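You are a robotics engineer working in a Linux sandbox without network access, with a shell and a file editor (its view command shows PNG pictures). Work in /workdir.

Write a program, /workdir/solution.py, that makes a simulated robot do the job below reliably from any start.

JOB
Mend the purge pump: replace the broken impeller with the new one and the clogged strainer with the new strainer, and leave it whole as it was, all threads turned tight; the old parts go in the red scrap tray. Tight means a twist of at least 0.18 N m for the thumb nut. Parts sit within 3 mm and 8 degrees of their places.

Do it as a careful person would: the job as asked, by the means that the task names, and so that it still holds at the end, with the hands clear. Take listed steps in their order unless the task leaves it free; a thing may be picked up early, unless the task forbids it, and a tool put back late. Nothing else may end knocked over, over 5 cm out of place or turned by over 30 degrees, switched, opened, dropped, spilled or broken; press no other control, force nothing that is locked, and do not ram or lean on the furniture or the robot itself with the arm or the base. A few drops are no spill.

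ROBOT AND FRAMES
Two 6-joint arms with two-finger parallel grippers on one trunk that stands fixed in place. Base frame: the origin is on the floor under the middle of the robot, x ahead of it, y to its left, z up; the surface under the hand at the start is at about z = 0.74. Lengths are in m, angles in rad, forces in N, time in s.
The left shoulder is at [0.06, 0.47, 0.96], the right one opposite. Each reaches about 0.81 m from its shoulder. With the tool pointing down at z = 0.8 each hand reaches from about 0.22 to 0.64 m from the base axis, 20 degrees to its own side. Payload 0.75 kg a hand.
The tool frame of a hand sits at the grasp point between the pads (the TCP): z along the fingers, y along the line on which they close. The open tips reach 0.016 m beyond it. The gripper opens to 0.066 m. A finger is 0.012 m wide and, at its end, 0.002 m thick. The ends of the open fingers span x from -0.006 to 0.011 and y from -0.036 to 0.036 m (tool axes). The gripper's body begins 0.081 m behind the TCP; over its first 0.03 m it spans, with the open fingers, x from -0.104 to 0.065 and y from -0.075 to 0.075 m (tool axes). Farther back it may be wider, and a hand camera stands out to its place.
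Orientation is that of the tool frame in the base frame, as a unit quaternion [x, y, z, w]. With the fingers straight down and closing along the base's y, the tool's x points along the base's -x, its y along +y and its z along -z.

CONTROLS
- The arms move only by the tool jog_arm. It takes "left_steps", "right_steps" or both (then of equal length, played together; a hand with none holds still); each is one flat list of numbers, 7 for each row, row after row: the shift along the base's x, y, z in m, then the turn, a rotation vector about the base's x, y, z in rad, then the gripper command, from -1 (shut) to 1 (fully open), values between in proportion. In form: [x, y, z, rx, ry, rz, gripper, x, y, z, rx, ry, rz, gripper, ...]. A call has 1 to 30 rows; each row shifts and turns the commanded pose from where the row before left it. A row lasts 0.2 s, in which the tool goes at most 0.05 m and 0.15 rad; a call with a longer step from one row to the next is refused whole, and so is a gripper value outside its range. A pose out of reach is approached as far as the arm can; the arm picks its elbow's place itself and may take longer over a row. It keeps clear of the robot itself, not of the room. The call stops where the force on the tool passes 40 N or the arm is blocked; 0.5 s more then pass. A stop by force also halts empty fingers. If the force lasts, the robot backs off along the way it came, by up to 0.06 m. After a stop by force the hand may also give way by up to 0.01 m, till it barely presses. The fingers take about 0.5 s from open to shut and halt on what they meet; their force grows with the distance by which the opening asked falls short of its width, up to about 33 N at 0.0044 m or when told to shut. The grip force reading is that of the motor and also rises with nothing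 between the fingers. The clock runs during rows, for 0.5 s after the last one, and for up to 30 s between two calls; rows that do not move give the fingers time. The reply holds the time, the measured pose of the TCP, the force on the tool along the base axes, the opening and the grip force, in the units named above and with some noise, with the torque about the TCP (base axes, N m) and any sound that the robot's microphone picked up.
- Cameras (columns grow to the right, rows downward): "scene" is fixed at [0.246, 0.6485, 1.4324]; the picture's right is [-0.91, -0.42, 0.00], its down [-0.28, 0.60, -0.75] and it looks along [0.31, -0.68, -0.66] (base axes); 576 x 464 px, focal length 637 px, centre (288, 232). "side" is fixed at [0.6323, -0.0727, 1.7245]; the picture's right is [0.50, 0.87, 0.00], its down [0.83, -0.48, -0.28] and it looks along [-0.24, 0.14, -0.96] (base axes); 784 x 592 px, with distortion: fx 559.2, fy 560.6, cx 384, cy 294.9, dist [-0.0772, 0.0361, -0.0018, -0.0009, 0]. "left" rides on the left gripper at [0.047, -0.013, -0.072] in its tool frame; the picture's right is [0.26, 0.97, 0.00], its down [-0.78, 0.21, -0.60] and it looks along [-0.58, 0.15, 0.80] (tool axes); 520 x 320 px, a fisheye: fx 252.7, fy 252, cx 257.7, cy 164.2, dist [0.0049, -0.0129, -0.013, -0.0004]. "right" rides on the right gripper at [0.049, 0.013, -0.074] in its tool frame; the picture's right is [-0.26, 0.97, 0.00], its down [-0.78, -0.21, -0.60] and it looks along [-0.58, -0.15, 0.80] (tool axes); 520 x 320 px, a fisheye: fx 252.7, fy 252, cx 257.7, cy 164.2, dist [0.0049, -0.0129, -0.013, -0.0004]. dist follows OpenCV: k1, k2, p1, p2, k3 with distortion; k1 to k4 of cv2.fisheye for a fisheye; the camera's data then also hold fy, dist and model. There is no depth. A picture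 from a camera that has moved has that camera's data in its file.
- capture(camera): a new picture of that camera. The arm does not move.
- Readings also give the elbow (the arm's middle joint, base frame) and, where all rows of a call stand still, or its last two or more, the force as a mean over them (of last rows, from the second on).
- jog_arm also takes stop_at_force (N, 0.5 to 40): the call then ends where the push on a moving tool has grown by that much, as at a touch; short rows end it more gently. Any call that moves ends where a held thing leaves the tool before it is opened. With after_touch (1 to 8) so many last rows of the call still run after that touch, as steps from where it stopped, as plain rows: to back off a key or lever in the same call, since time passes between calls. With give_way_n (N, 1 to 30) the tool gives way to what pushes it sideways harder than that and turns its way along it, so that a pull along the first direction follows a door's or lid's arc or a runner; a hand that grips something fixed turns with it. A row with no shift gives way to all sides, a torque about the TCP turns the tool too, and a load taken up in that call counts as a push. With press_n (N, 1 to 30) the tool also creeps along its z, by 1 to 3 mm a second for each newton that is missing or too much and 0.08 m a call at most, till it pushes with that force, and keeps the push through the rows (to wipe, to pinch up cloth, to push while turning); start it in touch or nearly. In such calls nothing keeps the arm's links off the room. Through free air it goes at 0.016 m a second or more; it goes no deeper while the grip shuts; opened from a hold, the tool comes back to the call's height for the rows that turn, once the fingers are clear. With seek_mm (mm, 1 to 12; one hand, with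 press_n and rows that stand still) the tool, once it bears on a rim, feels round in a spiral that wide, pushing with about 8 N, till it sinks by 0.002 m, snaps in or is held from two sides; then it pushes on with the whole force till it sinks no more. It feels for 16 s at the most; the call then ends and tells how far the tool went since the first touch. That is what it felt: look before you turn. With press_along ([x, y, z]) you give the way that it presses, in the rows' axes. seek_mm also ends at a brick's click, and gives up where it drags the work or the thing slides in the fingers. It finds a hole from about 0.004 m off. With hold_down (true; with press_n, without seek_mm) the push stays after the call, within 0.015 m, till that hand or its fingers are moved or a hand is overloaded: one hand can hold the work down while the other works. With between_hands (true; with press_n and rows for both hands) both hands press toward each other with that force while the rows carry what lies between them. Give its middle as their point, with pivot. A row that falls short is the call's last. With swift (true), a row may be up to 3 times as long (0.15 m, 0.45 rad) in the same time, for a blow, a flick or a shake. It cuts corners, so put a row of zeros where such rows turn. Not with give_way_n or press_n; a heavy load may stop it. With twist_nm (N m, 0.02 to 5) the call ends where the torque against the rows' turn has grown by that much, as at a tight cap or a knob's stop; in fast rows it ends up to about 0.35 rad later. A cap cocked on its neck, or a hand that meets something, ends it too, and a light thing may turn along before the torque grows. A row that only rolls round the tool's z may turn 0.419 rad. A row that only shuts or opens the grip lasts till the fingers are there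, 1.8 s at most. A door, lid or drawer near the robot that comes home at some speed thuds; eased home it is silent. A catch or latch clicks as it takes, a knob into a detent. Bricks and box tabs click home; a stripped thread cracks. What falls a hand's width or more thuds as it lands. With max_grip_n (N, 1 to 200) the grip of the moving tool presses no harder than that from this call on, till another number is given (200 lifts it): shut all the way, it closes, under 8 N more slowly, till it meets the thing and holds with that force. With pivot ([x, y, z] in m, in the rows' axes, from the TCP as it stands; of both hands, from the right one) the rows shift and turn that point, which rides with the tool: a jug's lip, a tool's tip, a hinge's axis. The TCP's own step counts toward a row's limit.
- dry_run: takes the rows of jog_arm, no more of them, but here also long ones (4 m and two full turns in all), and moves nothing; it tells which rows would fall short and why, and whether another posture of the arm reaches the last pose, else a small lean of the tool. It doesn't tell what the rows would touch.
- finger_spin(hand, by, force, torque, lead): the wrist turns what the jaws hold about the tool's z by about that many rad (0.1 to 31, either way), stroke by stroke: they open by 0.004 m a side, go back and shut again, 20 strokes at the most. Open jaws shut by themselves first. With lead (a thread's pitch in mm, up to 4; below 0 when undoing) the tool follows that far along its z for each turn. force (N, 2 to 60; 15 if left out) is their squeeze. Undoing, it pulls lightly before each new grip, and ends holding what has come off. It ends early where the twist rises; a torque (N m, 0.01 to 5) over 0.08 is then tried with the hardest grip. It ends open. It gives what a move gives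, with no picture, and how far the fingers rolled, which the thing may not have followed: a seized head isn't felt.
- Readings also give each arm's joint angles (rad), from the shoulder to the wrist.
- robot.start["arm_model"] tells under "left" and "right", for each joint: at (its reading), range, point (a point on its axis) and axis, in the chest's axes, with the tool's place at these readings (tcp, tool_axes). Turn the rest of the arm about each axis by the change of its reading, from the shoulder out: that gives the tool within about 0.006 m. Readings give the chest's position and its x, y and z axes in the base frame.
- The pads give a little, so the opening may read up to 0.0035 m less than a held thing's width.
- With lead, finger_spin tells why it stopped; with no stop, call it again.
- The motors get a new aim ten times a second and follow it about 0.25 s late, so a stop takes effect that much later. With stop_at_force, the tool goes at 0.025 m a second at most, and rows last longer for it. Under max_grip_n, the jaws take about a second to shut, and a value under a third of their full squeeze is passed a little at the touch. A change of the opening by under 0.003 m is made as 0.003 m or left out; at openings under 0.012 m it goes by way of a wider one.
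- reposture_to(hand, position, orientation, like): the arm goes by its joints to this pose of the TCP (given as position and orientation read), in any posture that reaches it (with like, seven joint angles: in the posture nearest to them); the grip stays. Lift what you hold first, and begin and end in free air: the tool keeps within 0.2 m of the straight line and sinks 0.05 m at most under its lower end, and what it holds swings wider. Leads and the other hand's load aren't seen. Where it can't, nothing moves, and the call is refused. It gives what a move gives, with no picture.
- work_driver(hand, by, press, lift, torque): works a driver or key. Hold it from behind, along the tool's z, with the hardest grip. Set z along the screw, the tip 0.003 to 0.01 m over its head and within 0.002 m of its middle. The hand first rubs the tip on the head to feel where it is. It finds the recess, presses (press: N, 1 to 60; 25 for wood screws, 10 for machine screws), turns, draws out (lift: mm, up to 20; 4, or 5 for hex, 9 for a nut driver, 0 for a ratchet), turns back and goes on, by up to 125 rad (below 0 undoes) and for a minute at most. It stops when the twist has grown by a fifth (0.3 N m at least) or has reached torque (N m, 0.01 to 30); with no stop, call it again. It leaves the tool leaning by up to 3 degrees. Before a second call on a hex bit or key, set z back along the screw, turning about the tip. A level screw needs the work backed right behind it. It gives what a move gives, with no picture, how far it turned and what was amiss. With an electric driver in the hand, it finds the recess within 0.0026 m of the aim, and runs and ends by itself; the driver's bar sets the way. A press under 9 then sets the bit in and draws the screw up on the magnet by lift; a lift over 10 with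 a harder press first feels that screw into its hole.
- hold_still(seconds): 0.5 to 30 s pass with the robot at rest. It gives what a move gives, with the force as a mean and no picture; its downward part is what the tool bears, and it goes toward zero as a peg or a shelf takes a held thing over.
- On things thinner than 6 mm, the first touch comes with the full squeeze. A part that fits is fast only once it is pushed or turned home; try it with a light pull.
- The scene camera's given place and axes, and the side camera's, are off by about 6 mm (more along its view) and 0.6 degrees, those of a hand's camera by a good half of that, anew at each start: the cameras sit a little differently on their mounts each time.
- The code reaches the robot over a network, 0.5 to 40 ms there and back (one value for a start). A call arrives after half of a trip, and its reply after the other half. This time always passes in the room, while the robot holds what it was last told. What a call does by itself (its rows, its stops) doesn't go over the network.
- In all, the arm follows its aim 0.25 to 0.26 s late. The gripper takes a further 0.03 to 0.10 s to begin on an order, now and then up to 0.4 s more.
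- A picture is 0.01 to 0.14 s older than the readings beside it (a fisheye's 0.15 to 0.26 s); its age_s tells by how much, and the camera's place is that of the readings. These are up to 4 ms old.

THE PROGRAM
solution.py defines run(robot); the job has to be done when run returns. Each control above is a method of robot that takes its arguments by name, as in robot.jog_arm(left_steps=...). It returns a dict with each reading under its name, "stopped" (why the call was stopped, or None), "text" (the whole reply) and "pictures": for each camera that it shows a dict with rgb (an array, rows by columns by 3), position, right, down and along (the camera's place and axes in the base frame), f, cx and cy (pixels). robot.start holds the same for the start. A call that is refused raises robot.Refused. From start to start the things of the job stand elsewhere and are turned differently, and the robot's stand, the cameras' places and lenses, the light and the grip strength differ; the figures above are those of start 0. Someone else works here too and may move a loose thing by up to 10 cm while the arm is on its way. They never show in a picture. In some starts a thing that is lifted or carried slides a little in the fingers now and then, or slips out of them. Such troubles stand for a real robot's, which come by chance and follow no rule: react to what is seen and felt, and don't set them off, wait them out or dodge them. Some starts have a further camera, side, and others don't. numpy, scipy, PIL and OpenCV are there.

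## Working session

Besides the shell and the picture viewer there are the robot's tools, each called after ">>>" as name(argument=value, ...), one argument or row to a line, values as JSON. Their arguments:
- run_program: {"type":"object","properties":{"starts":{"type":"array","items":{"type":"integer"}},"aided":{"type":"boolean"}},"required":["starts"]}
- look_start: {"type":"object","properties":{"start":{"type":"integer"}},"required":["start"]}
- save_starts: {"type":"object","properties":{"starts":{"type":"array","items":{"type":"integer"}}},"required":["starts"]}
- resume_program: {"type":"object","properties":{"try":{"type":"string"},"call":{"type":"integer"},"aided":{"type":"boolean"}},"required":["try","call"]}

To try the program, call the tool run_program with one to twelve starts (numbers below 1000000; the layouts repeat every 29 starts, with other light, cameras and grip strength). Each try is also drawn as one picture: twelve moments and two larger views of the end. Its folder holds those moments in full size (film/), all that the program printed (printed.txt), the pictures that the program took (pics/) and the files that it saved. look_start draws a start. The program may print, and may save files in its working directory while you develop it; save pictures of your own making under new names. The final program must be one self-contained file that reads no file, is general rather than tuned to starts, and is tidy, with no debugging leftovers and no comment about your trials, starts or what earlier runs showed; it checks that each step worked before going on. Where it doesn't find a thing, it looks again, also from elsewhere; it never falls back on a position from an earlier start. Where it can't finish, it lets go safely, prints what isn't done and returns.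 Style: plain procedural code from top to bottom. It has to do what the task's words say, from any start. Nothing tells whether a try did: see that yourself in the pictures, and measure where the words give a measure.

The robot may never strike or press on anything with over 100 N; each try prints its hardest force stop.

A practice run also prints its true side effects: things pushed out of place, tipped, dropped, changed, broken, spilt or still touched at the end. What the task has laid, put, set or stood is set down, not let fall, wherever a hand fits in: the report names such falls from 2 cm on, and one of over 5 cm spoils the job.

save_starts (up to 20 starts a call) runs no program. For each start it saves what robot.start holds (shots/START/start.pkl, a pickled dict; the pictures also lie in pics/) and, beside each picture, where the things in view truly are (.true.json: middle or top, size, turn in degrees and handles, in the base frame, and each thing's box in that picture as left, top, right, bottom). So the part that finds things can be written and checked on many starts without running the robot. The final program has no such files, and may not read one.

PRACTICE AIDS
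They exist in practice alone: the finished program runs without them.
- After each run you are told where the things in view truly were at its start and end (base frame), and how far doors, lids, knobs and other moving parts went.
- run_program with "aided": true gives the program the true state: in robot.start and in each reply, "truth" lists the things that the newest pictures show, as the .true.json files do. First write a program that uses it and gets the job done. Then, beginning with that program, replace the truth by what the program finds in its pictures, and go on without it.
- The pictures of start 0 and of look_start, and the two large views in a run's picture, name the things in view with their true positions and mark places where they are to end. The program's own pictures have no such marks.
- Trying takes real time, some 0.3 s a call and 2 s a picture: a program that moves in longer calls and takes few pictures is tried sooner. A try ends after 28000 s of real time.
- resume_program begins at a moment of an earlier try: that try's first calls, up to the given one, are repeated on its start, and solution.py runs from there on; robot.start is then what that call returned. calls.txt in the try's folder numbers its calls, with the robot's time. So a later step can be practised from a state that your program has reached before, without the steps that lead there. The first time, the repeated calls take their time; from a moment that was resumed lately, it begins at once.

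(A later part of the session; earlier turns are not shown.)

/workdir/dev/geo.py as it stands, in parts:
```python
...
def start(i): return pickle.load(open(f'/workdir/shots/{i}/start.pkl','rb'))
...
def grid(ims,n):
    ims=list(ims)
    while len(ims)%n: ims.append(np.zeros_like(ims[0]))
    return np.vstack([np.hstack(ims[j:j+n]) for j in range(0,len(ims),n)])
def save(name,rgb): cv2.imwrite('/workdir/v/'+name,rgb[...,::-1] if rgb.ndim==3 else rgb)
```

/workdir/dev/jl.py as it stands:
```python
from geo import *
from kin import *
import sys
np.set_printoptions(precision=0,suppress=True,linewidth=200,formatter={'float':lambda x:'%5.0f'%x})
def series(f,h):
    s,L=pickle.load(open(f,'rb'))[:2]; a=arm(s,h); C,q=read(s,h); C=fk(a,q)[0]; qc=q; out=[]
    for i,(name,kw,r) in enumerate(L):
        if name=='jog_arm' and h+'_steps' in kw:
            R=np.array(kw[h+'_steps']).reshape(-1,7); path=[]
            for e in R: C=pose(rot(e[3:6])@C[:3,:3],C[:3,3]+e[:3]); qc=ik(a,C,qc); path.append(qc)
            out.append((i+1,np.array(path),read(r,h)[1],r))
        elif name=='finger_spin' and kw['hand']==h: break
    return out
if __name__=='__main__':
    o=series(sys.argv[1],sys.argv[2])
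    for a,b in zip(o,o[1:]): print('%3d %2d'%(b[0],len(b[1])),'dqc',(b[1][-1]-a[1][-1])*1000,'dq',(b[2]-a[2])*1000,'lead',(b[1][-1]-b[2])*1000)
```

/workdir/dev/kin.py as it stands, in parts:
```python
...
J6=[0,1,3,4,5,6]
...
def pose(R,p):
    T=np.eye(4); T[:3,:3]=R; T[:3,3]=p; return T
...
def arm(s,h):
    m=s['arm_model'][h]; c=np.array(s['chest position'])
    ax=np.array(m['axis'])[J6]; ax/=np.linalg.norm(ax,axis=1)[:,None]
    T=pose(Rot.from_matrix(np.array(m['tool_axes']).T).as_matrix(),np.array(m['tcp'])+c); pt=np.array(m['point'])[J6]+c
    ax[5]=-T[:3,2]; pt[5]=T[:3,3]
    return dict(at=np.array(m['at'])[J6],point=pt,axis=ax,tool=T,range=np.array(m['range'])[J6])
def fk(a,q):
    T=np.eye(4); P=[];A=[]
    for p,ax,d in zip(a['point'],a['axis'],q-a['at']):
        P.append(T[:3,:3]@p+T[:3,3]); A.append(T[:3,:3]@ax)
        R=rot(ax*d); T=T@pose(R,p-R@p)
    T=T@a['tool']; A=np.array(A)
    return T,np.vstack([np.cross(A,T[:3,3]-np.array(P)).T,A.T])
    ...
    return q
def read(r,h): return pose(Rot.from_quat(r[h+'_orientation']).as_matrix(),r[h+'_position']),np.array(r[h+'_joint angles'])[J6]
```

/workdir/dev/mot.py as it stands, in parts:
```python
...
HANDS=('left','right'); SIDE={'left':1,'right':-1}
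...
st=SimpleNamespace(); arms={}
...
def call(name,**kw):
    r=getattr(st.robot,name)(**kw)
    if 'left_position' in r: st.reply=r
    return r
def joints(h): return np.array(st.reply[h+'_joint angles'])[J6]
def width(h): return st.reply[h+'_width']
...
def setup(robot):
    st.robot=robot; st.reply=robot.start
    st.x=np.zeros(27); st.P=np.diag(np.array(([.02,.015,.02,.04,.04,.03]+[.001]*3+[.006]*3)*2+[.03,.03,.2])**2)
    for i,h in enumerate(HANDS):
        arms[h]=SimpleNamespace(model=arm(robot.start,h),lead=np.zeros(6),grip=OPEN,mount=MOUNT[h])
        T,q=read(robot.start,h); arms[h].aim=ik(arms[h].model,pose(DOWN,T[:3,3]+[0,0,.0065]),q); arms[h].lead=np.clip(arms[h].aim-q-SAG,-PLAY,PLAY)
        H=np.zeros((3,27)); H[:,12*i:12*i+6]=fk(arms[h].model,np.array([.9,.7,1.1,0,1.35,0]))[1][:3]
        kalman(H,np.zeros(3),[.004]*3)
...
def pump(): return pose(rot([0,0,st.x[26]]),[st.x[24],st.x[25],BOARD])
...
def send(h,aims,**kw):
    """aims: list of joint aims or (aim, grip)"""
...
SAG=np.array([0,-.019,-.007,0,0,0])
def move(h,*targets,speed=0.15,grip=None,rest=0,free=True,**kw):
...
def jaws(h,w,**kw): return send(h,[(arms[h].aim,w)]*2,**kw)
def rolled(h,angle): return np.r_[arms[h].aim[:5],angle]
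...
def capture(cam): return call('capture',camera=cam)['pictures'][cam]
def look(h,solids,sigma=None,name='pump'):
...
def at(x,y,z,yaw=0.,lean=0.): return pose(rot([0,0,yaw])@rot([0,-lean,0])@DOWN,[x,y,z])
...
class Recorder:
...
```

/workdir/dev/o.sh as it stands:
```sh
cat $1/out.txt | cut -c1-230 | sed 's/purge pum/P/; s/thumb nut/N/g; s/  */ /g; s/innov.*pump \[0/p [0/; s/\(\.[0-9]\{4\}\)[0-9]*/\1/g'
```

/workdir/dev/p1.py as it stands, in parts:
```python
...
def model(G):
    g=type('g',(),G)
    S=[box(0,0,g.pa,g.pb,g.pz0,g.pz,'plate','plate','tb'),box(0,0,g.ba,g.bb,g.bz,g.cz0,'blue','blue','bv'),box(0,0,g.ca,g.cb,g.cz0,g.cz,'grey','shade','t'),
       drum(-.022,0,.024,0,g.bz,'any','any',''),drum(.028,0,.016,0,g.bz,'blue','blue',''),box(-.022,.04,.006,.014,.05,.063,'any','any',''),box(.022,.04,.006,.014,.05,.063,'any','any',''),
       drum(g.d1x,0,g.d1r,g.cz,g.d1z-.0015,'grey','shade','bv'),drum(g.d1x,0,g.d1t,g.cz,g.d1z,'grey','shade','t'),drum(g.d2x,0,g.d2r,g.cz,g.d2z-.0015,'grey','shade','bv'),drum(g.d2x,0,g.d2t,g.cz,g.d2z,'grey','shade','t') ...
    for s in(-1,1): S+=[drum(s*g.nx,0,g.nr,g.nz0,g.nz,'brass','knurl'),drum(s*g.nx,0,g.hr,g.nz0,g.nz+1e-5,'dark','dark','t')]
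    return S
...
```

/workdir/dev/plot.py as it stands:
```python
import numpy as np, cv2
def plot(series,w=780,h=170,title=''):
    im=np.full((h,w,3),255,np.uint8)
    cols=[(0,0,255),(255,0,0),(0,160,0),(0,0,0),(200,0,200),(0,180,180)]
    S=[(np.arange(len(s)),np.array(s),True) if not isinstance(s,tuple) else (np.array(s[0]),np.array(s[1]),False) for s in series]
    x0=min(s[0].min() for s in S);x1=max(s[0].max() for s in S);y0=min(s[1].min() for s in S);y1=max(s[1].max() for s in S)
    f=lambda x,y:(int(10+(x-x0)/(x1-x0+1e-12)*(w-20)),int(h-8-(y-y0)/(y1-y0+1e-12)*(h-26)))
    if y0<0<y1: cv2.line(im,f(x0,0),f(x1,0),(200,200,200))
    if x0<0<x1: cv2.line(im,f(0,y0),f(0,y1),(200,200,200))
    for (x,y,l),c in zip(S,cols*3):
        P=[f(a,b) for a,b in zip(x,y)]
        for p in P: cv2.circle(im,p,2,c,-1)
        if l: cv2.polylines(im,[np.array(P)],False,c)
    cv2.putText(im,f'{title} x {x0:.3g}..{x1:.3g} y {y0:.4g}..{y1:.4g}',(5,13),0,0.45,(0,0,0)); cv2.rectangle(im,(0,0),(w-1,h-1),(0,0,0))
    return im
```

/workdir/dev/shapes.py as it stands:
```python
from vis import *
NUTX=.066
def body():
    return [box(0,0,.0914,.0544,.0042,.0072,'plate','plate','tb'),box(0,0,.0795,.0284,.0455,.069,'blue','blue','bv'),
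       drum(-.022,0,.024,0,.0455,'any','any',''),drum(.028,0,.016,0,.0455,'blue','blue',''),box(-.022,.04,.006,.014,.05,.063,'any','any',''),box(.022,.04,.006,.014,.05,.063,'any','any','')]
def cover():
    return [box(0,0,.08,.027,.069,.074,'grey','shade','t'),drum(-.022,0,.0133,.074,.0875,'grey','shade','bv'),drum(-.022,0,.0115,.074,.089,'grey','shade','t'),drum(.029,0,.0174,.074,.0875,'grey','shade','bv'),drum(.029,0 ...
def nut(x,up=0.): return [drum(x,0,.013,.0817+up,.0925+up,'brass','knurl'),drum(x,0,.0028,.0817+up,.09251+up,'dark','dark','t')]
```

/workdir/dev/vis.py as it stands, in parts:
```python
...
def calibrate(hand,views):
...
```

```bash
cd /workdir/dev; python3 - <<'E'
s=open('kin.py').read()
s=s.replace("ax[5]=-T[:3,2]; pt[5]=T[:3,3]","sign=np.r_[np.ones(5),-np.sign(ax[5]@T[:3,2])]; ax[5]=-T[:3,2]; pt[5]=T[:3,3]")
s=s.replace("dict(at=np.array(m['at'])[J6],","dict(sign=sign,at=np.array(m['at'])[J6]*sign,")
s=s.replace("np.array(r[h+'_joint angles'])[J6]","np.array(r[h+'_joint angles'])[J6]*[1,1,1,1,1,1 if h=='left' else -1]")
open('kin.py','w').write(s)
s=open('mot.py').read()
s=s.replace("np.array(st.reply[h+'_joint angles'])[J6]","np.array(st.reply[h+'_joint angles'])[J6]*arms[h].model['sign']")
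open('mot.py','w').write(s)
s=open('jl.py').read()
s=s.replace("C=fk(a,q)[0]; qc=q","C=pose(np.diag([-1.,1,-1]),C[:3,3]+[0,0,.0065]); qc=q")
s=s.replace("print('%3d %2d'%(b[0],len(b[1]))","print('%3d %2d %5.1f'%(b[0],len(b[1]),b[3]['time'])").replace("%5.0f","%4.0f")
open('jl.py','w').write(s)
E
python3 -c "
from geo import *; from kin import *
print(arm(start(0),'right')['sign'],arm(start(0),'left')['sign'])"
python3 jl.py ../runs/007_start0/log.pkl left | head -78 | sed 's/  */ /g'; ./o.sh ../runs/007_start0 | grep settle | head -9
```

```text
[ 1.  1.  1.  1.  1. -1.] [1. 1. 1. 1. 1. 1.]
 3 12 8.5 dqc [ 526 803 -605 0 -151 532] dq [ 520 789 -588 -2 -162 521] lead [ 1 0 -17 1 8 6]
 4 2 9.4 dqc [ 0 0 0 0 0 0] dq [ 0 0 0 0 0 0] lead [ 1 0 -17 1 8 6]
 6 2 10.6 dqc [ 0 0 0 0 0 0] dq [ 0 6 -7 2 7 0] lead [ 1 -6 -10 -1 1 6]
 8 6 12.6 dqc [ 263 258 -456 -9 175 613] dq [ 269 254 -447 -10 169 610] lead [ -5 -1 -18 0 7 9]
 10 4 14.3 dqc [ -94 -52 199 60 -182 -107] dq [ -98 -24 188 57 -176 -97] lead [ -1 -29 -8 3 1 -1]
 12 2 15.6 dqc [ 18 41 15 -12 -22 -0] dq [ 16 14 7 -8 -14 -4] lead [ 2 -2 0 -1 -7 3]
 13 2 16.5 dqc [ -0 1 -0 -6 10 17] dq [ 2 0 9 -9 -5 14] lead [ -0 -1 -9 2 8 6]
 14 2 17.4 dqc [ -0 -33 0 -6 -12 -0] dq [ 0 -2 0 -5 -5 4] lead [ -0 -32 -9 1 1 2]
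 15 4 18.8 dqc [ -10 52 28 21 -42 -14] dq [ -5 19 26 15 -41 -7] lead [ -5 2 -7 7 0 -6]
 16 2 19.7 dqc [ 0 0 -0 -0 -8 -5] dq [ 0 4 0 4 -8 -13] lead [ -5 -2 -7 3 -0 2]
 17 2 20.7 dqc [ 0 -30 0 -6 -1 6] dq [ -4 0 0 0 -2 4] lead [ -1 -32 -7 -3 1 4]
 18 2 21.8 dqc [ -0 -4 -0 13 0 -13] dq [ 0 -5 0 10 -5 -12] lead [ -1 -31 -7 -0 6 3]
 19 2 22.8 dqc [ -0 0 -0 -6 7 6] dq [ 0 0 0 0 3 7] lead [ -1 -31 -7 -6 10 2]
 20 2 23.7 dqc [ 0 0 -0 -3 2 -0] dq [ 0 -2 0 -12 5 1] lead [ -1 -29 -7 3 7 1]
 22 2 25.1 dqc [ 0 28 0 4 -8 -7] dq [ 0 0 0 4 -7 -7] lead [ -1 -1 -7 3 6 2]
 23 2 26.0 dqc [ -0 1 -0 1 7 7] dq [ 0 5 0 0 7 7] lead [ -1 -4 -7 4 6 1]
 24 2 27.0 dqc [ -0 -29 0 1 -7 -7] dq [ 0 2 0 3 0 -3] lead [ -1 -36 -7 2 -1 -2]
 25 2 27.9 dqc [ 0 -5 -0 -7 -2 0] dq [ 0 -7 0 -5 -3 -2] lead [ -1 -33 -7 0 -0 -0]
 26 2 28.9 dqc [ -0 0 -0 6 0 7] dq [ 0 -2 0 0 -4 5] lead [ -1 -31 -7 6 4 2]
 27 11 31.6 dqc [ 0 0 -0 -0 0 -4153] dq [ 0 -3 -3 0 7 -4140] lead [ -1 -28 -4 6 -3 -11]
 28 2 32.8 dqc [ 0 0 0 0 0 0] dq [ 2 0 0 0 0 -5] lead [ -3 -28 -4 6 -3 -6]
 29 14 36.1 dqc [ -0 -0 0 0 -0 5800] dq [ 0 -4 5 -2 -5 5783] lead [ -3 -24 -9 8 2 11]
 30 2 37.2 dqc [ 0 0 0 0 0 0] dq [ 0 -2 0 7 0 8] lead [ -3 -22 -9 1 2 3]
 31 5 38.8 dqc [ 0 0 -0 -0 0 -1647] dq [ 0 0 0 -2 -3 -1644] lead [ -3 -22 -9 3 5 -0]
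 33 2 40.1 dqc [ -0 34 0 -12 7 5] dq [ 0 13 0 -10 3 0] lead [ -3 -1 -9 1 9 4]
 34 11 42.8 dqc [ 0 0 -0 -0 0 -4157] dq [ -2 7 0 -4 9 -4149] lead [ -1 -8 -9 5 -0 -4]
 35 2 44.0 dqc [ 0 0 0 0 0 0] dq [ 4 1 -2 4 0 -3] lead [ -5 -9 -7 1 -0 -1]
 36 14 47.3 dqc [ -0 -0 0 0 -0 5800] dq [ -2 0 -3 -2 10 5789] lead [ -3 -9 -4 3 -10 10]
 37 2 48.4 dqc [ 0 0 0 0 0 0] dq [ 0 0 0 -2 -10 7] lead [ -3 -9 -4 5 -0 3]
 38 5 50.0 dqc [ 0 0 -0 -0 0 -1647] dq [ 0 0 3 4 -5 -1640] lead [ -3 -9 -7 1 5 -4]
 40 2 51.3 dqc [ -0 -36 0 4 7 -16] dq [ -2 -10 0 3 3 -16] lead [ -1 -35 -7 2 9 -4]
 41 2 52.2 dqc [ 0 -2 -0 5 4 3] dq [ 0 -4 0 0 5 0] lead [ -1 -33 -7 7 8 -1]
 42 10 54.8 dqc [ 0 0 -0 -0 0 -4140] dq [ 0 -5 0 2 13 -4133] lead [ -1 -28 -7 5 -5 -8]
 43 2 55.9 dqc [ 0 0 0 0 0 0] dq [ 2 0 -1 0 1 -4] lead [ -3 -28 -6 5 -6 -4]
 44 14 59.2 dqc [ -0 -0 0 0 -0 5800] dq [ -2 -3 3 -2 2 5790] lead [ -1 -25 -9 7 -8 6]
 45 2 60.4 dqc [ 0 0 0 0 0 0] dq [ 0 0 -2 0 -3 7] lead [ -1 -25 -7 7 -5 -1]
 46 5 61.9 dqc [ 0 0 -0 -0 0 -1647] dq [ 0 0 0 7 -9 -1650] lead [ -1 -25 -7 -0 4 2]
 48 2 63.2 dqc [ -0 35 0 -11 -0 -0] dq [ 0 10 0 -8 0 0] lead [ -1 0 -7 -3 4 2]
 49 11 65.9 dqc [ 0 0 -0 -0 0 -4153] dq [ 0 9 0 -6 7 -4143] lead [ -1 -9 -7 3 -3 -8]
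 50 2 67.0 dqc [ 0 0 0 0 0 0] dq [ 5 0 0 0 0 -2] lead [ -6 -9 -7 3 -3 -6]
 51 14 70.5 dqc [ -0 -0 0 0 -0 5800] dq [ -3 0 -3 0 5 5786] lead [ -3 -9 -4 3 -8 8]
 52 2 71.6 dqc [ 0 0 0 0 0 0] dq [ 0 2 0 -3 0 12] lead [ -3 -11 -4 6 -8 -4]
 53 5 73.2 dqc [ 0 0 -0 -0 0 -1647] dq [ 0 0 0 5 -10 -1651] lead [ -3 -11 -4 1 2 -0]
 55 2 74.5 dqc [ -0 -37 0 4 7 -13] dq [ 0 -13 3 0 3 -7] lead [ -3 -35 -7 5 6 -6]
 56 10 77.0 dqc [ 0 0 -0 -0 0 -4140] dq [ -2 -5 -1 2 11 -4133] lead [ -1 -30 -6 3 -5 -13]
 57 2 78.1 dqc [ 0 0 0 0 0 0] dq [ 2 0 0 2 -2 -7] lead [ -3 -30 -6 1 -3 -6]
 58 14 81.5 dqc [ -0 -0 0 0 -0 5800] dq [ 0 -5 7 -4 -4 5791] lead [ -3 -25 -13 5 1 3]
 59 2 82.6 dqc [ 0 0 0 0 0 0] dq [ 0 0 -2 0 0 5] lead [ -3 -25 -11 5 1 -2]
 60 5 84.2 dqc [ 0 0 -0 -0 0 -1647] dq [ 0 0 0 4 -5 -1645] lead [ -3 -25 -11 1 6 -4]
 62 2 85.4 dqc [ -0 31 0 -8 -9 -6] dq [ 0 9 0 -6 -5 -7] lead [ -3 -3 -11 -1 2 -3]
 63 10 88.0 dqc [ 0 0 -0 -0 0 -4147] dq [ -2 7 -7 -5 9 -4139] lead [ -1 -10 -4 4 -7 -11]
 64 2 89.1 dqc [ 0 0 0 0 0 0] dq [ 4 1 -2 0 0 -3] lead [ -5 -11 -2 4 -7 -8]
 65 14 92.6 dqc [ -0 -0 0 0 -0 5800] dq [ -2 -1 0 4 0 5791] lead [ -3 -10 -2 -0 -7 1]
 66 3 93.7 dqc [ 0 -35 -18 0 22 -0] dq [ 2 0 0 -2 1 5] lead [ -5 -45 -20 2 13 -4]
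 67 1 94.4 dqc [ 0 35 18 -0 -22 0] dq [ 0 0 2 -2 -1 2] lead [ -5 -10 -4 4 -7 -6]
 68 2 95.4 dqc [ 0 0 0 0 0 0] dq [ 0 0 0 -2 -4 0] lead [ -5 -10 -4 6 -3 -6]
 69 5 96.9 dqc [ 0 0 -0 -0 0 -1647] dq [ -4 1 2 4 -9 -1651] lead [ -1 -11 -6 2 6 -2]
 71 2 98.2 dqc [ -0 -40 14 8 -0 -9] dq [ 0 -17 10 9 0 -12] lead [ -1 -34 -2 1 6 0]
 72 2 99.1 dqc [ 0 0 -0 -6 8 9] dq [ 0 -2 0 -2 6 7] lead [ -1 -32 -2 -3 7 2]
 73 11 101.9 dqc [ 0 0 -0 -0 0 -4152] dq [ -2 0 2 -7 14 -4139] lead [ 1 -32 -4 4 -7 -11]
 74 2 103.0 dqc [ 0 0 0 0 0 0] dq [ 6 -2 -2 2 1 -5] lead [ -5 -30 -2 2 -8 -6]
 75 14 106.5 dqc [ -0 -0 0 0 -0 5800] dq [ -2 -5 7 -2 6 5793] lead [ -3 -25 -9 4 -14 1]
 76 3 107.7 dqc [ 0 -14 -21 0 20 -0] dq [ 0 0 -10 -2 14 3] lead [ -3 -39 -20 6 -8 -2]
 77 1 108.4 dqc [ 0 14 21 -0 -20 0] dq [ 0 0 3 0 -7 4] lead [ -3 -25 -2 6 -21 -6]
 78 2 109.6 dqc [ 0 0 0 0 0 0] dq [ 0 0 4 0 -11 0] lead [ -3 -25 -6 6 -10 -6]
 79 5 111.1 dqc [ 0 0 -0 -0 0 -1647] dq [ 0 0 0 5 -16 -1648] lead [ -3 -25 -6 1 6 -5]
 81 2 112.5 dqc [ -10 -6 15 15 -18 -11] dq [ -7 -2 10 9 -17 -8] lead [ -6 -29 -1 7 5 -9]
 82 2 113.4 dqc [ 0 33 0 6 14 -8] dq [ -4 7 3 12 9 -9] lead [ -2 -3 -4 2 10 -7]
 83 2 114.4 dqc [ 5 -31 -0 -10 0 11] dq [ 0 0 2 -10 8 7] lead [ 3 -34 -6 2 2 -3]
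 84 10 116.9 dqc [ 0 0 -0 -0 0 -4145] dq [ 4 -1 -2 0 7 -4133] lead [ -1 -33 -4 2 -5 -15]
 85 2 118.1 dqc [ 0 0 0 0 0 0] dq [ 3 0 -1 0 2 -7] lead [ -4 -33 -3 2 -7 -8]
 86 14 121.6 dqc [ -0 -0 0 0 -0 5800] dq [ -3 -4 3 -4 -2 5796] lead [ -1 -29 -6 6 -5 -4]
 87 2 122.5 dqc [ 0 -10 -16 -0 26 0] dq [ 0 0 -15 0 25 5] lead [ -1 -38 -7 6 -4 -9]
 88 3 123.7 dqc [ 0 -8 -7 -0 15 -8] dq [ 2 -5 -7 -1 12 -7] lead [ -3 -42 -7 7 -1 -10]
 90 1 124.8 dqc [ -0 18 23 0 -41 8] dq [ 0 0 1 1 -28 7] lead [ -3 -24 15 6 -14 -9]
 91 2 125.9 dqc [ 0 0 0 0 0 0] dq [ 0 0 9 -1 -10 4] lead [ -3 -24 6 7 -4 -13]
 92 5 127.4 dqc [ 0 0 -0 -0 0 -1647] dq [ -27 -7 12 -4 -7 -1646] lead [ 24 -17 -6 11 3 -14]
 94 2 128.7 dqc [ 24 37 14 11 -15 -17] dq [ 2 0 2 2 -6 -17] lead [ 46 20 6 20 -6 -14]
settle [[0.7, 1.2, -0.8, -3.8, 0.2, 8.3], [1.2, -0.6, 1.7, -12.0, 4.7, -0.4], [-0.3, -0.2, 0.7, -9.0, 12.6, -2.6]]
settle [[1.2, -1.6, 0.4, -4.1, -1.1, -6.1], [1.1, -0.3, 2.4, 1.3, -1.7, 5.2], [-0.8, -1.1, 2.4, 2.9, -0.6, -2.8], [-0.2, 1.2, -0.1, 16.4, -1.9, 5.1], [0.1, 0.7, -0.1, 13.9, -3.7, -1.9], [-1.2, -1.2, -1.1, 5.1, 3.3, 2.0]]
settle [[-0.5, -0.9, -0.8, 3.3, 2.0, 0.2], [-0.7, 0.7, -0.8, 11.1, 3.3, 5.6], [0.5, -0.9, 1.7, 1.4, -3.9, -1.4], [1.0, -0.7, 2.7, 1.4, -7.3, 0.4], [-0.5, -0.2, -0.8, 6.8, 2.3, 4.4], [-1.1, 0.7, -1.8, 11.6, 5.9, -0.6]]
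settle [[-0.2, 2.1, -5.1, 19.4, 11.2, -4.9], [-0.5, -0.6, 1.4, 1.1, 9.2, -0.8]]
settle [[-0.3, -0.0, 6.1, -7.1, 3.3, -7.5], [-1.0, 0.1, 1.2, 0.1, 5.3, 5.3], [-0.7, -0.3, -0.8, -0.7, 4.7, 5.3]]
settle [[0.1, 1.2, -4.5, 7.1, 1.9, -1.8], [-0.4, -0.6, 0.5, -5.3, 1.9, 1.4]]
settle [[-0.2, 0.0, 5.7, -13.4, 0.4, -2.5], [-0.2, -0.1, 0.1, -7.7, 4.5, 4.4]]
settle [[0.2, 0.5, -2.5, -1.8, 5.3, -5.7], [-0.8, -0.1, 1.9, -8.3, 7.4, 3.7]]
settle [[-2.3, 1.1, 5.2, -9.9, 9.8, -3.2], [-0.1, 1.0, -0.4, 0.6, 7.3, 5.1], [0.2, -0.0, -1.4, -3.7, 6.4, -1.1]]
```

```bash
cd /workdir; cp solution.py dev/probe_nuts.py; cat > solution.py <<'E'
import sys,time; sys.path.insert(0,'/workdir/dev')
from mot import *
from shapes import *
def run(robot):
    robot=Recorder(robot); t=time.time()
    sys.stdout=open('out.txt','w',1)
    try: main(robot)
    finally: pickle.dump((robot.start,robot.log,{k:v for k,v in vars(st).items() if k!='robot'},arms),open('log.pkl','wb')); print('real',time.time()-t)
def main(robot):
    setup(robot); T=robot.start['truth']; get=lambda n:[t for t in T if t['name']==n and 'centre' in t][0]
    b=get('purge pump body'); st.x[24:]=*b['centre'][:2],np.radians(b['yaw'])
    for h in HANDS: move(h,at(.28,.42*SIDE[h],1.0))
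    h='left' if b['yaw']>-80 else 'right'; a=arms[h]; k=-SIDE[h]; S=body()+cover()+nut(-NUTX)+nut(NUTX); st.h=h
    move(h,at(.38,st.x[25]+SIDE[h]*.17,.92),rest=1); V=[]
    for w in (OPEN,.02):
        jaws(h,w); V.append((capture(h),width(h)))
    a.mount=calibrate(h,V)
    move(h,pump()@at(k*.05,-.01,.14,np.pi/2),grip=OPEN,rest=1); look(h,S,[.008]*3+[.05]*3)
    st.rec=[]; rng=np.random.default_rng(1)
    def rec(tag,pic=False): st.rec.append((tag,st.reply['time'],a.aim.copy(),joints(h),st.reply,capture(h) if pic else None))
    def hold(tag,*ts):
        for t in ts: call('hold_still',seconds=t); rec(tag)
    rec('arrive'); hold('hold',.5,1,3)
    send(h,[joints(h)+SAG]); rec('centre'); hold('hold',.5,2)
    for j,d in((3,.002),(4,.002),(0,.002),(2,.003),(1,.004)):
        for s in [1]*7+[-1]*14+[1]*7:
            send(h,[a.aim+np.eye(6)[j]*d*s]); rec('stair%d'%j)
    home=a.aim.copy()
    for i in range(48):
        t=home+np.r_[0,0,0,rng.uniform(-.012,.012,2),0]; n=1 if i%2 else 3; a0=a.aim
        send(h,[a0+(t-a0)*(m+1)/n for m in range(n)]); rec('rand%d'%n)
        if i%3==0: call('hold_still',seconds=.5); rec('after',True)
    send(h,[home])
    for q in list(np.linspace(-2.8,2.8,8))+list(np.linspace(2.4,-2.4,7)):
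        send(h,[rolled(h,q)]); rec('roll')
    send(h,[home]); rec('home')
    for w in (.036,.02,.036,.02,OPEN): jaws(h,w); rec('jaws')
    for i in range(16):
        d=rng.uniform(.003,.02)*(1 if i%4<2 else -1); lead=np.sign(d)*.015; a0=a.aim; t=a0.copy(); t[1]=joints(h)[1]+d+lead+SAG[1]; t[4]-=.6*d; n=4 if i<8 else 1
        first=a0.copy(); first[1]=t[1]-d
        send(h,[first]+[first+(t-first)*(m+1)/n for m in range(n)]); rec('sh %.1f'%(d*1000)); call('hold_still',seconds=.5); rec('after',True)
E
```

```text
(no output)
```

>>> run_program(
  starts=[0,9,10,22],
  aided=true,
)

```text
start 0: the program ran to its end; ended at 252 s after 305 calls; force stops 0; side effects: none; picture: runs/008_start0/film.png
truly, at the start (base frame, m): purge pump body middle [0.377, 0.006, 0.793], turned -70.0 degrees; new impeller middle [0.442, 0.201, 0.762], turned -112.0 degrees; new strainer middle [0.416, -0.16, 0.763], turned -87.0 degrees; pump cover middle [0.377, 0.006, 0.826], turned -70.0 degrees; thumb nut middle [0.355, 0.068, 0.832], turned -70.0 degrees; thumb nut middle [0.399, -0.056, 0.832], turned -70.0 degrees; red scrap tray top [0.557, -0.109, 0.753], turned 28.0 degrees; purge pump parts board middle [0.43, -0.02, 0.744], turned -90.0 degrees; red scrap tray middle [0.557, -0.109, 0.761], turned 28.0 degrees; folded teal t-shirt middle [0.373, -0.458, 0.771], turned -89.0 degrees; folded teal t-shirt middle [0.367, -0.452, 0.75], turned -91.0 degrees; red long-sleeved top middle [0.5, 0.398, 0.768], its own corners (two of the hem, then the upper outer ends) [[0.513, 0.314, 0.744], [0.469, 0.323, 0.741], [0.427, 0.402, 0.755], [0.498, 0.458, 0.755]], the middle of its top edge [0.419, 0.419, 0.753], 15% lying open
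truly, at the end (base frame, m): purge pump body middle [0.377, 0.006, 0.793], turned -70.0 degrees; new impeller middle [0.442, 0.201, 0.762], turned -112.0 degrees; new strainer middle [0.416, -0.16, 0.763], turned -87.0 degrees; pump cover middle [0.377, 0.006, 0.826], turned -70.0 degrees; thumb nut middle [0.355, 0.068, 0.832], turned -70.0 degrees; thumb nut middle [0.399, -0.056, 0.832], turned -70.0 degrees; red scrap tray top [0.557, -0.109, 0.753], turned 28.0 degrees; purge pump parts board middle [0.43, -0.02, 0.744], turned -90.0 degrees; folded teal t-shirt middle [0.373, -0.458, 0.771], turned -89.0 degrees; folded teal t-shirt middle [0.367, -0.452, 0.75], turned -91.0 degrees; red scrap tray middle [0.557, -0.109, 0.761], turned 28.0 degrees; red long-sleeved top middle [0.5, 0.398, 0.768], its own corners (two of the hem, then the upper outer ends) [[0.513, 0.314, 0.744], [0.469, 0.323, 0.741], [0.427, 0.402, 0.755], [0.498, 0.458, 0.755]], the middle of its top edge [0.419, 0.419, 0.753], 15% lying open; yellow t-shirt middle [0.594, -0.445, 0.769], its own corners (two of the hem, then the upper outer ends) [[0.642, -0.465, 0.742], [0.576, -0.459, 0.741], [0.508, -0.465, 0.741], [0.659, -0.407, 0.741]], the middle of its top edge [0.539, -0.43, 0.762], 20% lying open; purge pump leaflet middle [0.804, -0.003, 0.873], turned -99.0 degrees

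start 9: the program ran to its end; ended at 253 s after 305 calls; force stops 0; side effects: none; picture: runs/008_start9/film.png
truly, at the start (base frame, m): purge pump body middle [0.442, -0.044, 0.793], turned -76.0 degrees; new impeller middle [0.577, -0.013, 0.762], turned -95.0 degrees; new strainer middle [0.436, 0.181, 0.763], turned 74.0 degrees; pump cover middle [0.442, -0.044, 0.826], turned -76.0 degrees; thumb nut middle [0.426, 0.02, 0.832], turned -76.0 degrees; thumb nut middle [0.458, -0.108, 0.832], turned -76.0 degrees; red scrap tray top [0.55, -0.255, 0.753], turned -90.0 degrees; purge pump parts board middle [0.48, -0.02, 0.744], turned -90.0 degrees; red scrap tray middle [0.55, -0.255, 0.761], turned -90.0 degrees; red long-sleeved top middle [0.55, 0.398, 0.768], its own corners (two of the hem, then the upper outer ends) [[0.563, 0.314, 0.744], [0.519, 0.323, 0.741], [0.477, 0.402, 0.755], [0.548, 0.458, 0.755]], the middle of its top edge [0.469, 0.419, 0.753], 15% lying open; folded teal t-shirt middle [0.423, -0.458, 0.771], turned -89.0 degrees; folded teal t-shirt middle [0.416, -0.453, 0.75], turned -91.0 degrees
truly, at the end (base frame, m): purge pump body middle [0.442, -0.044, 0.793], turned -76.0 degrees; new impeller middle [0.577, -0.013, 0.762], turned -95.0 degrees; new strainer middle [0.436, 0.181, 0.763], turned 74.0 degrees; pump cover middle [0.442, -0.044, 0.826], turned -76.0 degrees; thumb nut middle [0.426, 0.02, 0.832], turned -76.0 degrees; thumb nut middle [0.458, -0.108, 0.832], turned -76.0 degrees; red scrap tray top [0.55, -0.255, 0.753], turned -90.0 degrees; purge pump parts board middle [0.48, -0.02, 0.744], turned -90.0 degrees; folded teal t-shirt middle [0.423, -0.458, 0.771], turned -89.0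 degrees; folded teal t-shirt middle [0.416, -0.453, 0.75], turned -91.0 degrees; red scrap tray middle [0.55, -0.255, 0.761], turned -90.0 degrees; yellow t-shirt middle [0.643, -0.445, 0.769], its own corners (two of the hem, then the upper outer ends) [[0.692, -0.465, 0.742], [0.626, -0.46, 0.741], [0.558, -0.465, 0.741], [0.709, -0.407, 0.741]], the middle of its top edge [0.589, -0.43, 0.762], 20% lying open; red long-sleeved top middle [0.55, 0.398, 0.768], its own corners (two of the hem, then the upper outer ends) [[0.563, 0.314, 0.744], [0.519, 0.323, 0.741], [0.477, 0.402, 0.755], [0.548, 0.458, 0.755]], the middle of its top edge [0.469, 0.419, 0.753], 15% lying open; purge pump leaflet middle [0.863, -0.053, 0.873], turned -91.0 degrees

start 10: the program ran to its end; ended at 239 s after 305 calls; force stops 0; side effects: none; picture: runs/008_start10/film.png
truly, at the start (base frame, m): purge pump body middle [0.42, 0.0, 0.793], turned -83.0 degrees; new impeller middle [0.512, 0.153, 0.762], turned -34.0 degrees; new strainer middle [0.369, 0.147, 0.763], turned 112.0 degrees; pump cover middle [0.42, 0.0, 0.826], turned -83.0 degrees; thumb nut middle [0.412, 0.066, 0.832], turned -83.0 degrees; thumb nut middle [0.428, -0.065, 0.832], turned -83.0 degrees; red scrap tray top [0.5, -0.205, 0.753], turned -90.0 degrees; red scrap tray middle [0.5, -0.205, 0.761], turned -90.0 degrees; purge pump parts board middle [0.43, 0.03, 0.744], turned -90.0 degrees; folded teal t-shirt middle [0.373, -0.408, 0.771], turned -89.0 degrees; folded teal t-shirt middle [0.367, -0.403, 0.75], turned -91.0 degrees; yellow t-shirt middle [0.593, -0.395, 0.769], its own corners (two of the hem, then the upper outer ends) [[0.642, -0.415, 0.742], [0.576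, -0.41, 0.741], [0.508, -0.415, 0.741], [0.659, -0.357, 0.741]], the middle of its top edge [0.539, -0.38, 0.762], 20% lying open; red long-sleeved top middle [0.5, 0.448, 0.768], its own corners (two of the hem, then the upper outer ends) [[0.513, 0.364, 0.744], [0.469, 0.373, 0.741], [0.427, 0.452, 0.755], [0.498, 0.508, 0.755]], the middle of its top edge [0.419, 0.469, 0.753], 15% lying open
truly, at the end (base frame, m): purge pump body middle [0.42, 0.0, 0.793], turned -83.0 degrees; new impeller middle [0.512, 0.153, 0.762], turned -34.0 degrees; new strainer middle [0.369, 0.147, 0.763], turned 112.0 degrees; pump cover middle [0.42, 0.0, 0.826], turned -83.0 degrees; thumb nut middle [0.413, 0.066, 0.832], turned -83.0 degrees; thumb nut middle [0.428, -0.065, 0.832], turned -83.0 degrees; red scrap tray top [0.5, -0.205, 0.753], turned -90.0 degrees; purge pump parts board middle [0.43, 0.03, 0.744], turned -90.0 degrees; red scrap tray middle [0.5, -0.205, 0.761], turned -90.0 degrees; red long-sleeved top middle [0.5, 0.448, 0.768], its own corners (two of the hem, then the upper outer ends) [[0.513, 0.364, 0.744], [0.469, 0.373, 0.741], [0.427, 0.452, 0.755], [0.498, 0.508, 0.755]], the middle of its top edge [0.419, 0.469, 0.753], 15% lying open; folded teal t-shirt middle [0.373, -0.408, 0.771], turned -89.0 degrees; folded teal t-shirt middle [0.367, -0.403, 0.75], turned -91.0 degrees; yellow t-shirt middle [0.593, -0.395, 0.769], its own corners (two of the hem, then the upper outer ends) [[0.642, -0.415, 0.742], [0.576, -0.41, 0.741], [0.508, -0.415, 0.741], [0.659, -0.357, 0.741]], the middle of its top edge [0.539, -0.38, 0.762], 20% lying open; purge pump leaflet middle [0.833, 0.057, 0.873], turned -96.0 degrees

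start 22: the program ran to its end; ended at 245 s after 305 calls; force stops 0; side effects: none; picture: runs/008_start22/film.png
truly, at the start (base frame, m): purge pump body middle [0.438, 0.02, 0.793], turned -92.0 degrees; new impeller middle [0.583, 0.165, 0.762], turned 89.0 degrees; new strainer middle [0.386, 0.242, 0.763], turned -159.0 degrees; pump cover middle [0.438, 0.02, 0.826], turned -92.0 degrees; thumb nut middle [0.441, 0.086, 0.832], turned -92.0 degrees; thumb nut middle [0.436, -0.046, 0.832], turned -92.0 degrees; red scrap tray top [0.5, -0.205, 0.753], turned -90.0 degrees; purge pump parts board middle [0.43, 0.03, 0.744], turned -90.0 degrees; red scrap tray middle [0.5, -0.205, 0.761], turned -90.0 degrees; red long-sleeved top middle [0.5, 0.448, 0.768], its own corners (two of the hem, then the upper outer ends) [[0.513, 0.364, 0.744], [0.469, 0.373, 0.741], [0.427, 0.452, 0.755], [0.498, 0.508, 0.755]], the middle of its top edge [0.419, 0.469, 0.753], 15% lying open; folded teal t-shirt middle [0.373, -0.408, 0.771], turned -89.0 degrees; folded teal t-shirt middle [0.367, -0.403, 0.75], turned -91.0 degrees
truly, at the end (base frame, m): purge pump body middle [0.438, 0.02, 0.793], turned -92.0 degrees; new impeller middle [0.583, 0.165, 0.762], turned 89.0 degrees; new strainer middle [0.386, 0.242, 0.763], turned -159.0 degrees; pump cover middle [0.438, 0.02, 0.826], turned -92.0 degrees; thumb nut middle [0.441, 0.086, 0.832], turned -92.0 degrees; thumb nut middle [0.436, -0.046, 0.832], turned -92.0 degrees; red scrap tray top [0.5, -0.205, 0.753], turned -90.0 degrees; purge pump parts board middle [0.43, 0.03, 0.744], turned -90.0 degrees; red scrap tray middle [0.5, -0.205, 0.761], turned -90.0 degrees; red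 long-sleeved top middle [0.5, 0.448, 0.768], its own corners (two of the hem, then the upper outer ends) [[0.513, 0.364, 0.744], [0.469, 0.373, 0.741], [0.427, 0.452, 0.755], [0.498, 0.508, 0.755]], the middle of its top edge [0.419, 0.469, 0.753], 15% lying open; purge pump leaflet middle [0.804, 0.04, 0.873], turned -107.0 degrees; folded teal t-shirt middle [0.373, -0.408, 0.771], turned -89.0 degrees; folded teal t-shirt middle [0.367, -0.403, 0.75], turned -91.0 degrees; yellow t-shirt middle [0.593, -0.395, 0.769], its own corners (two of the hem, then the upper outer ends) [[0.642, -0.415, 0.742], [0.576, -0.41, 0.741], [0.508, -0.415, 0.741], [0.659, -0.357, 0.741]], the middle of its top edge [0.539, -0.38, 0.762], 20% lying open
```

```bash
cd /workdir/dev; tail -qn1 ../runs/008*/out.txt; cat > idn.py <<'E'
from geo import *
from mot import *
from plot import plot
np.set_printoptions(precision=0,suppress=True,linewidth=200)
R=[pickle.load(open(f'../runs/008_start{s}/log.pkl','rb')) for s in(0,9,10,22)]
ims=[]
for j in(3,4,0,2,1):
    ser=[]
    for r in R:
        rec=r[2]['rec']; i=[k for k,x in enumerate(rec) if x[0]=='stair%d'%j]; i=[i[0]-1]+i
        ser.append([(rec[k][3][j]-rec[i[0]][3][j])*1000 for k in i])
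    ims.append(plot(ser+[[(rec[k][2][j]-rec[i[0]][2][j])*1000 for k in i]],500,220,f'stair j{j}'))
for j in(3,4,2,1):
    ims.append(plot([[(x[2]-x[3])[j]*1000 for x in r[2]['rec'] if x[0]=='roll'] for r in R],500,220,f'roll defl j{j}'))
for j in (3,4):
  for tag in('rand1','rand3'):
    ser=[]
    for r in R:
        rec=r[2]['rec']; i=[k for k,x in enumerate(rec) if x[0]==tag]; m=np.mean([(x[2]-x[3])[j] for x in rec if x[0][:4]=='rand'])
        ser.append(([(rec[k][2][j]-rec[k-1][3][j]-m)*1000 for k in i],[(rec[k][3][j]-rec[k-1][3][j])*1000 for k in i]))
    ims.append(plot(ser,500,220,f'{tag} j{j} dq vs aim-q'))
save('a.png',grid(ims,3))
for r in R:
    rec=r[2]['rec']
    print('start',[((x[2]-x[3])*1000).round().astype(int).tolist() for x in rec[:7]])
    print('jaws',[((x[2]-x[3])*1000).round().astype(int).tolist() for x in rec if x[0] in('home','jaws')])
    print('after',[((b[3]-a[3])[3:5]*1000).round().astype(int).tolist() for a,b in zip(rec,rec[1:]) if b[0]=='after' and a[0][0]=='r'])
    print('sh',[(b[0][3:],*((b[3]-a[3])[1:3]*1000).round().astype(int).tolist(),int(round((c[3]-b[3])[1]*1000))) for a,b,c in zip(rec,rec[1:],rec[2:]) if b[0][:2]=='sh'])
E
python3 idn.py
```

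```text
real 402.85114192962646
real 397.78075909614563
real 395.0897891521454
real 437.46912455558777
start [[-2, -2, -20, -2, 7, 6], [-2, -2, -19, -2, 7, 6], [-2, -2, -17, -2, 7, 6], [-2, -4, -15, -2, 6, 6], [0, -19, -7, 2, 0, 0], [0, -19, -7, 2, 0, 0], [0, -19, -7, 2, 0, 0]]
jaws [[0, -17, -4, 0, 1, 14], [0, -17, -4, 2, 3, 5], [0, -17, -5, -1, 3, 5], [0, -17, -5, 0, 3, 5], [0, -17, -5, 0, 3, 5], [0, -16, -5, -1, 3, 5]]
after [[0, 0], [2, 0], [0, 0], [0, 0], [0, 0], [0, 0], [-2, 0], [0, 0], [0, 0], [0, 0], [0, -2], [-2, 0], [0, 0], [0, 0], [0, 0], [0, 0]]
sh [('4.8', 7, 0, 0), ('13.8', 12, 0, 0), ('-9.5', -7, -1, -2), ('-15.3', -10, 0, 0), ('14.1', 10, 3, 4), ('10.3', 8, 0, 0), ('-17.7', -15, -2, -2), ('-13.7', -9, 0, -2), ('16.8', 18, 0, 2), ('8.8', 8, 0, 0), ('-12.2', -8, 0, 0), ('-6.3', -2, 0, 0), ('19.9', 23, 0, 1), ('7.1', 12, -2, 0), ('-7.4', 0, 0, 0), ('-4.2', 0, 0, -1)]
start [[0, -10, -7, 0, 1, 10], [0, -11, -3, 0, 1, 10], [0, -11, -3, 0, 1, 10], [0, -11, -2, 2, 1, 10], [0, -19, -12, 0, 6, 0], [0, -19, -8, 0, 2, 0], [0, -19, -7, 0, 2, 0]]
jaws [[0, -28, 28, -2, -17, 9], [0, -42, 60, 0, -33, 0], [0, -35, 23, 2, -15, 0], [0, -35, 23, 3, -14, 0], [0, -37, 46, 3, -28, 0], [0, -37, 27, 3, -15, 0]]
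after [[0, 0], [0, 0], [0, 0], [0, 0], [0, 0], [0, 4], [0, 0], [0, 0], [0, 0], [0, -9], [0, 0], [0, 2], [0, 0], [0, -2], [0, 0], [0, 2]]
sh [('4.8', 14, 41, 0), ('13.8', 24, -21, 0), ('-9.5', -17, 25, 0), ('-15.3', 15, -116, 0), ('14.1', 21, 53, 6), ('10.3', -41, 84, 0), ('-17.7', -12, -30, -2), ('-13.7', 4, -54, 0), ('16.8', 40, 16, 0), ('8.8', -19, 43, 9), ('-12.2', -23, 22, -2), ('-6.3', -12, 12, 0), ('19.9', 5, 35, 0), ('7.1', 2, 6, -2), ('-7.4', -7, -40, -1), ('-4.2', 0, -19, 0)]
start [[1, -5, -13, -3, 5, -3], [1, -7, -11, -3, 5, -3], [1, -7, -11, -3, 5, -3], [1, -8, -9, -3, 5, -3], [0, -19, 1, 0, -9, 0], [0, -19, 7, 0, -11, 0], [0, -19, 8, 0, -11, 0]]
jaws [[0, -21, 7, -2, -6, 0], [0, -21, 7, -3, -6, -5], [0, -21, 5, -3, -6, -5], [0, -21, 5, -3, -6, -5], [0, -21, 5, -3, -6, -5], [0, -21, 5, -3, -6, -5]]
after [[0, 0], [0, 0], [0, 3], [0, 0], [0, 2], [0, 0], [-2, -1], [0, 0], [0, -1], [0, 0], [0, -2], [0, 0], [0, 0], [0, 1], [0, 0], [0, 0]]
sh [('4.8', 5, 0, 2), ('13.8', 14, 5, 0), ('-9.5', -3, 2, -2), ('-15.3', -5, -2, 0), ('14.1', 15, 2, 2), ('10.3', 9, 5, 0), ('-17.7', -12, -10, -2), ('-13.7', -5, 3, -2), ('16.8', 23, 2, 0), ('8.8', 17, -5, 4), ('-12.2', -4, 0, -2), ('-6.3', 0, 4, 0), ('19.9', 16, -2, 0), ('7.1', 0, 0, 0), ('-7.4', -2, 0, 0), ('-4.2', -2, 5, -1)]
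start [[-1, -6, -15, 1, 7, -7], [-1, -6, -13, 1, 5, -7], [-1, -8, -13, 1, 5, -7], [-1, -8, -11, 1, 5, -7], [0, -19, 8, 0, -12, 0], [0, -21, 12, -1, -12, -3], [0, -21, 10, -1, -9, -5]]
jaws [[0, -21, -9, 2, 3, 4], [0, -21, -11, 2, 5, -2], [0, -21, 0, 2, -9, -2], [0, -21, 1, 4, -7, -2], [0, -21, 1, 2, -9, -2], [0, -21, -2, 4, -2, 0]]
after [[0, 0], [2, 0], [-2, 0], [0, 0], [0, 0], [0, 0], [0, -5], [0, 0], [0, 2], [0, -2], [0, -1], [-1, 0], [0, 0], [0, 0], [0, 0], [0, 0]]
sh [('4.8', 3, 9, 0), ('13.8', 9, 5, 0), ('-9.5', -5, -7, 0), ('-15.3', -9, 0, 0), ('14.1', 11, 5, 0), ('10.3', 7, 4, 0), ('-17.7', -14, -2, -2), ('-13.7', -11, -5, -5), ('16.8', 9, 9, 0), ('8.8', 10, -7, 0), ('-12.2', -10, 0, 0), ('-6.3', -2, -2, 0), ('19.9', 16, 0, 0), ('7.1', 2, 2, 1), ('-7.4', -1, -13, -7), ('-4.2', -4, 2, 0)]
```

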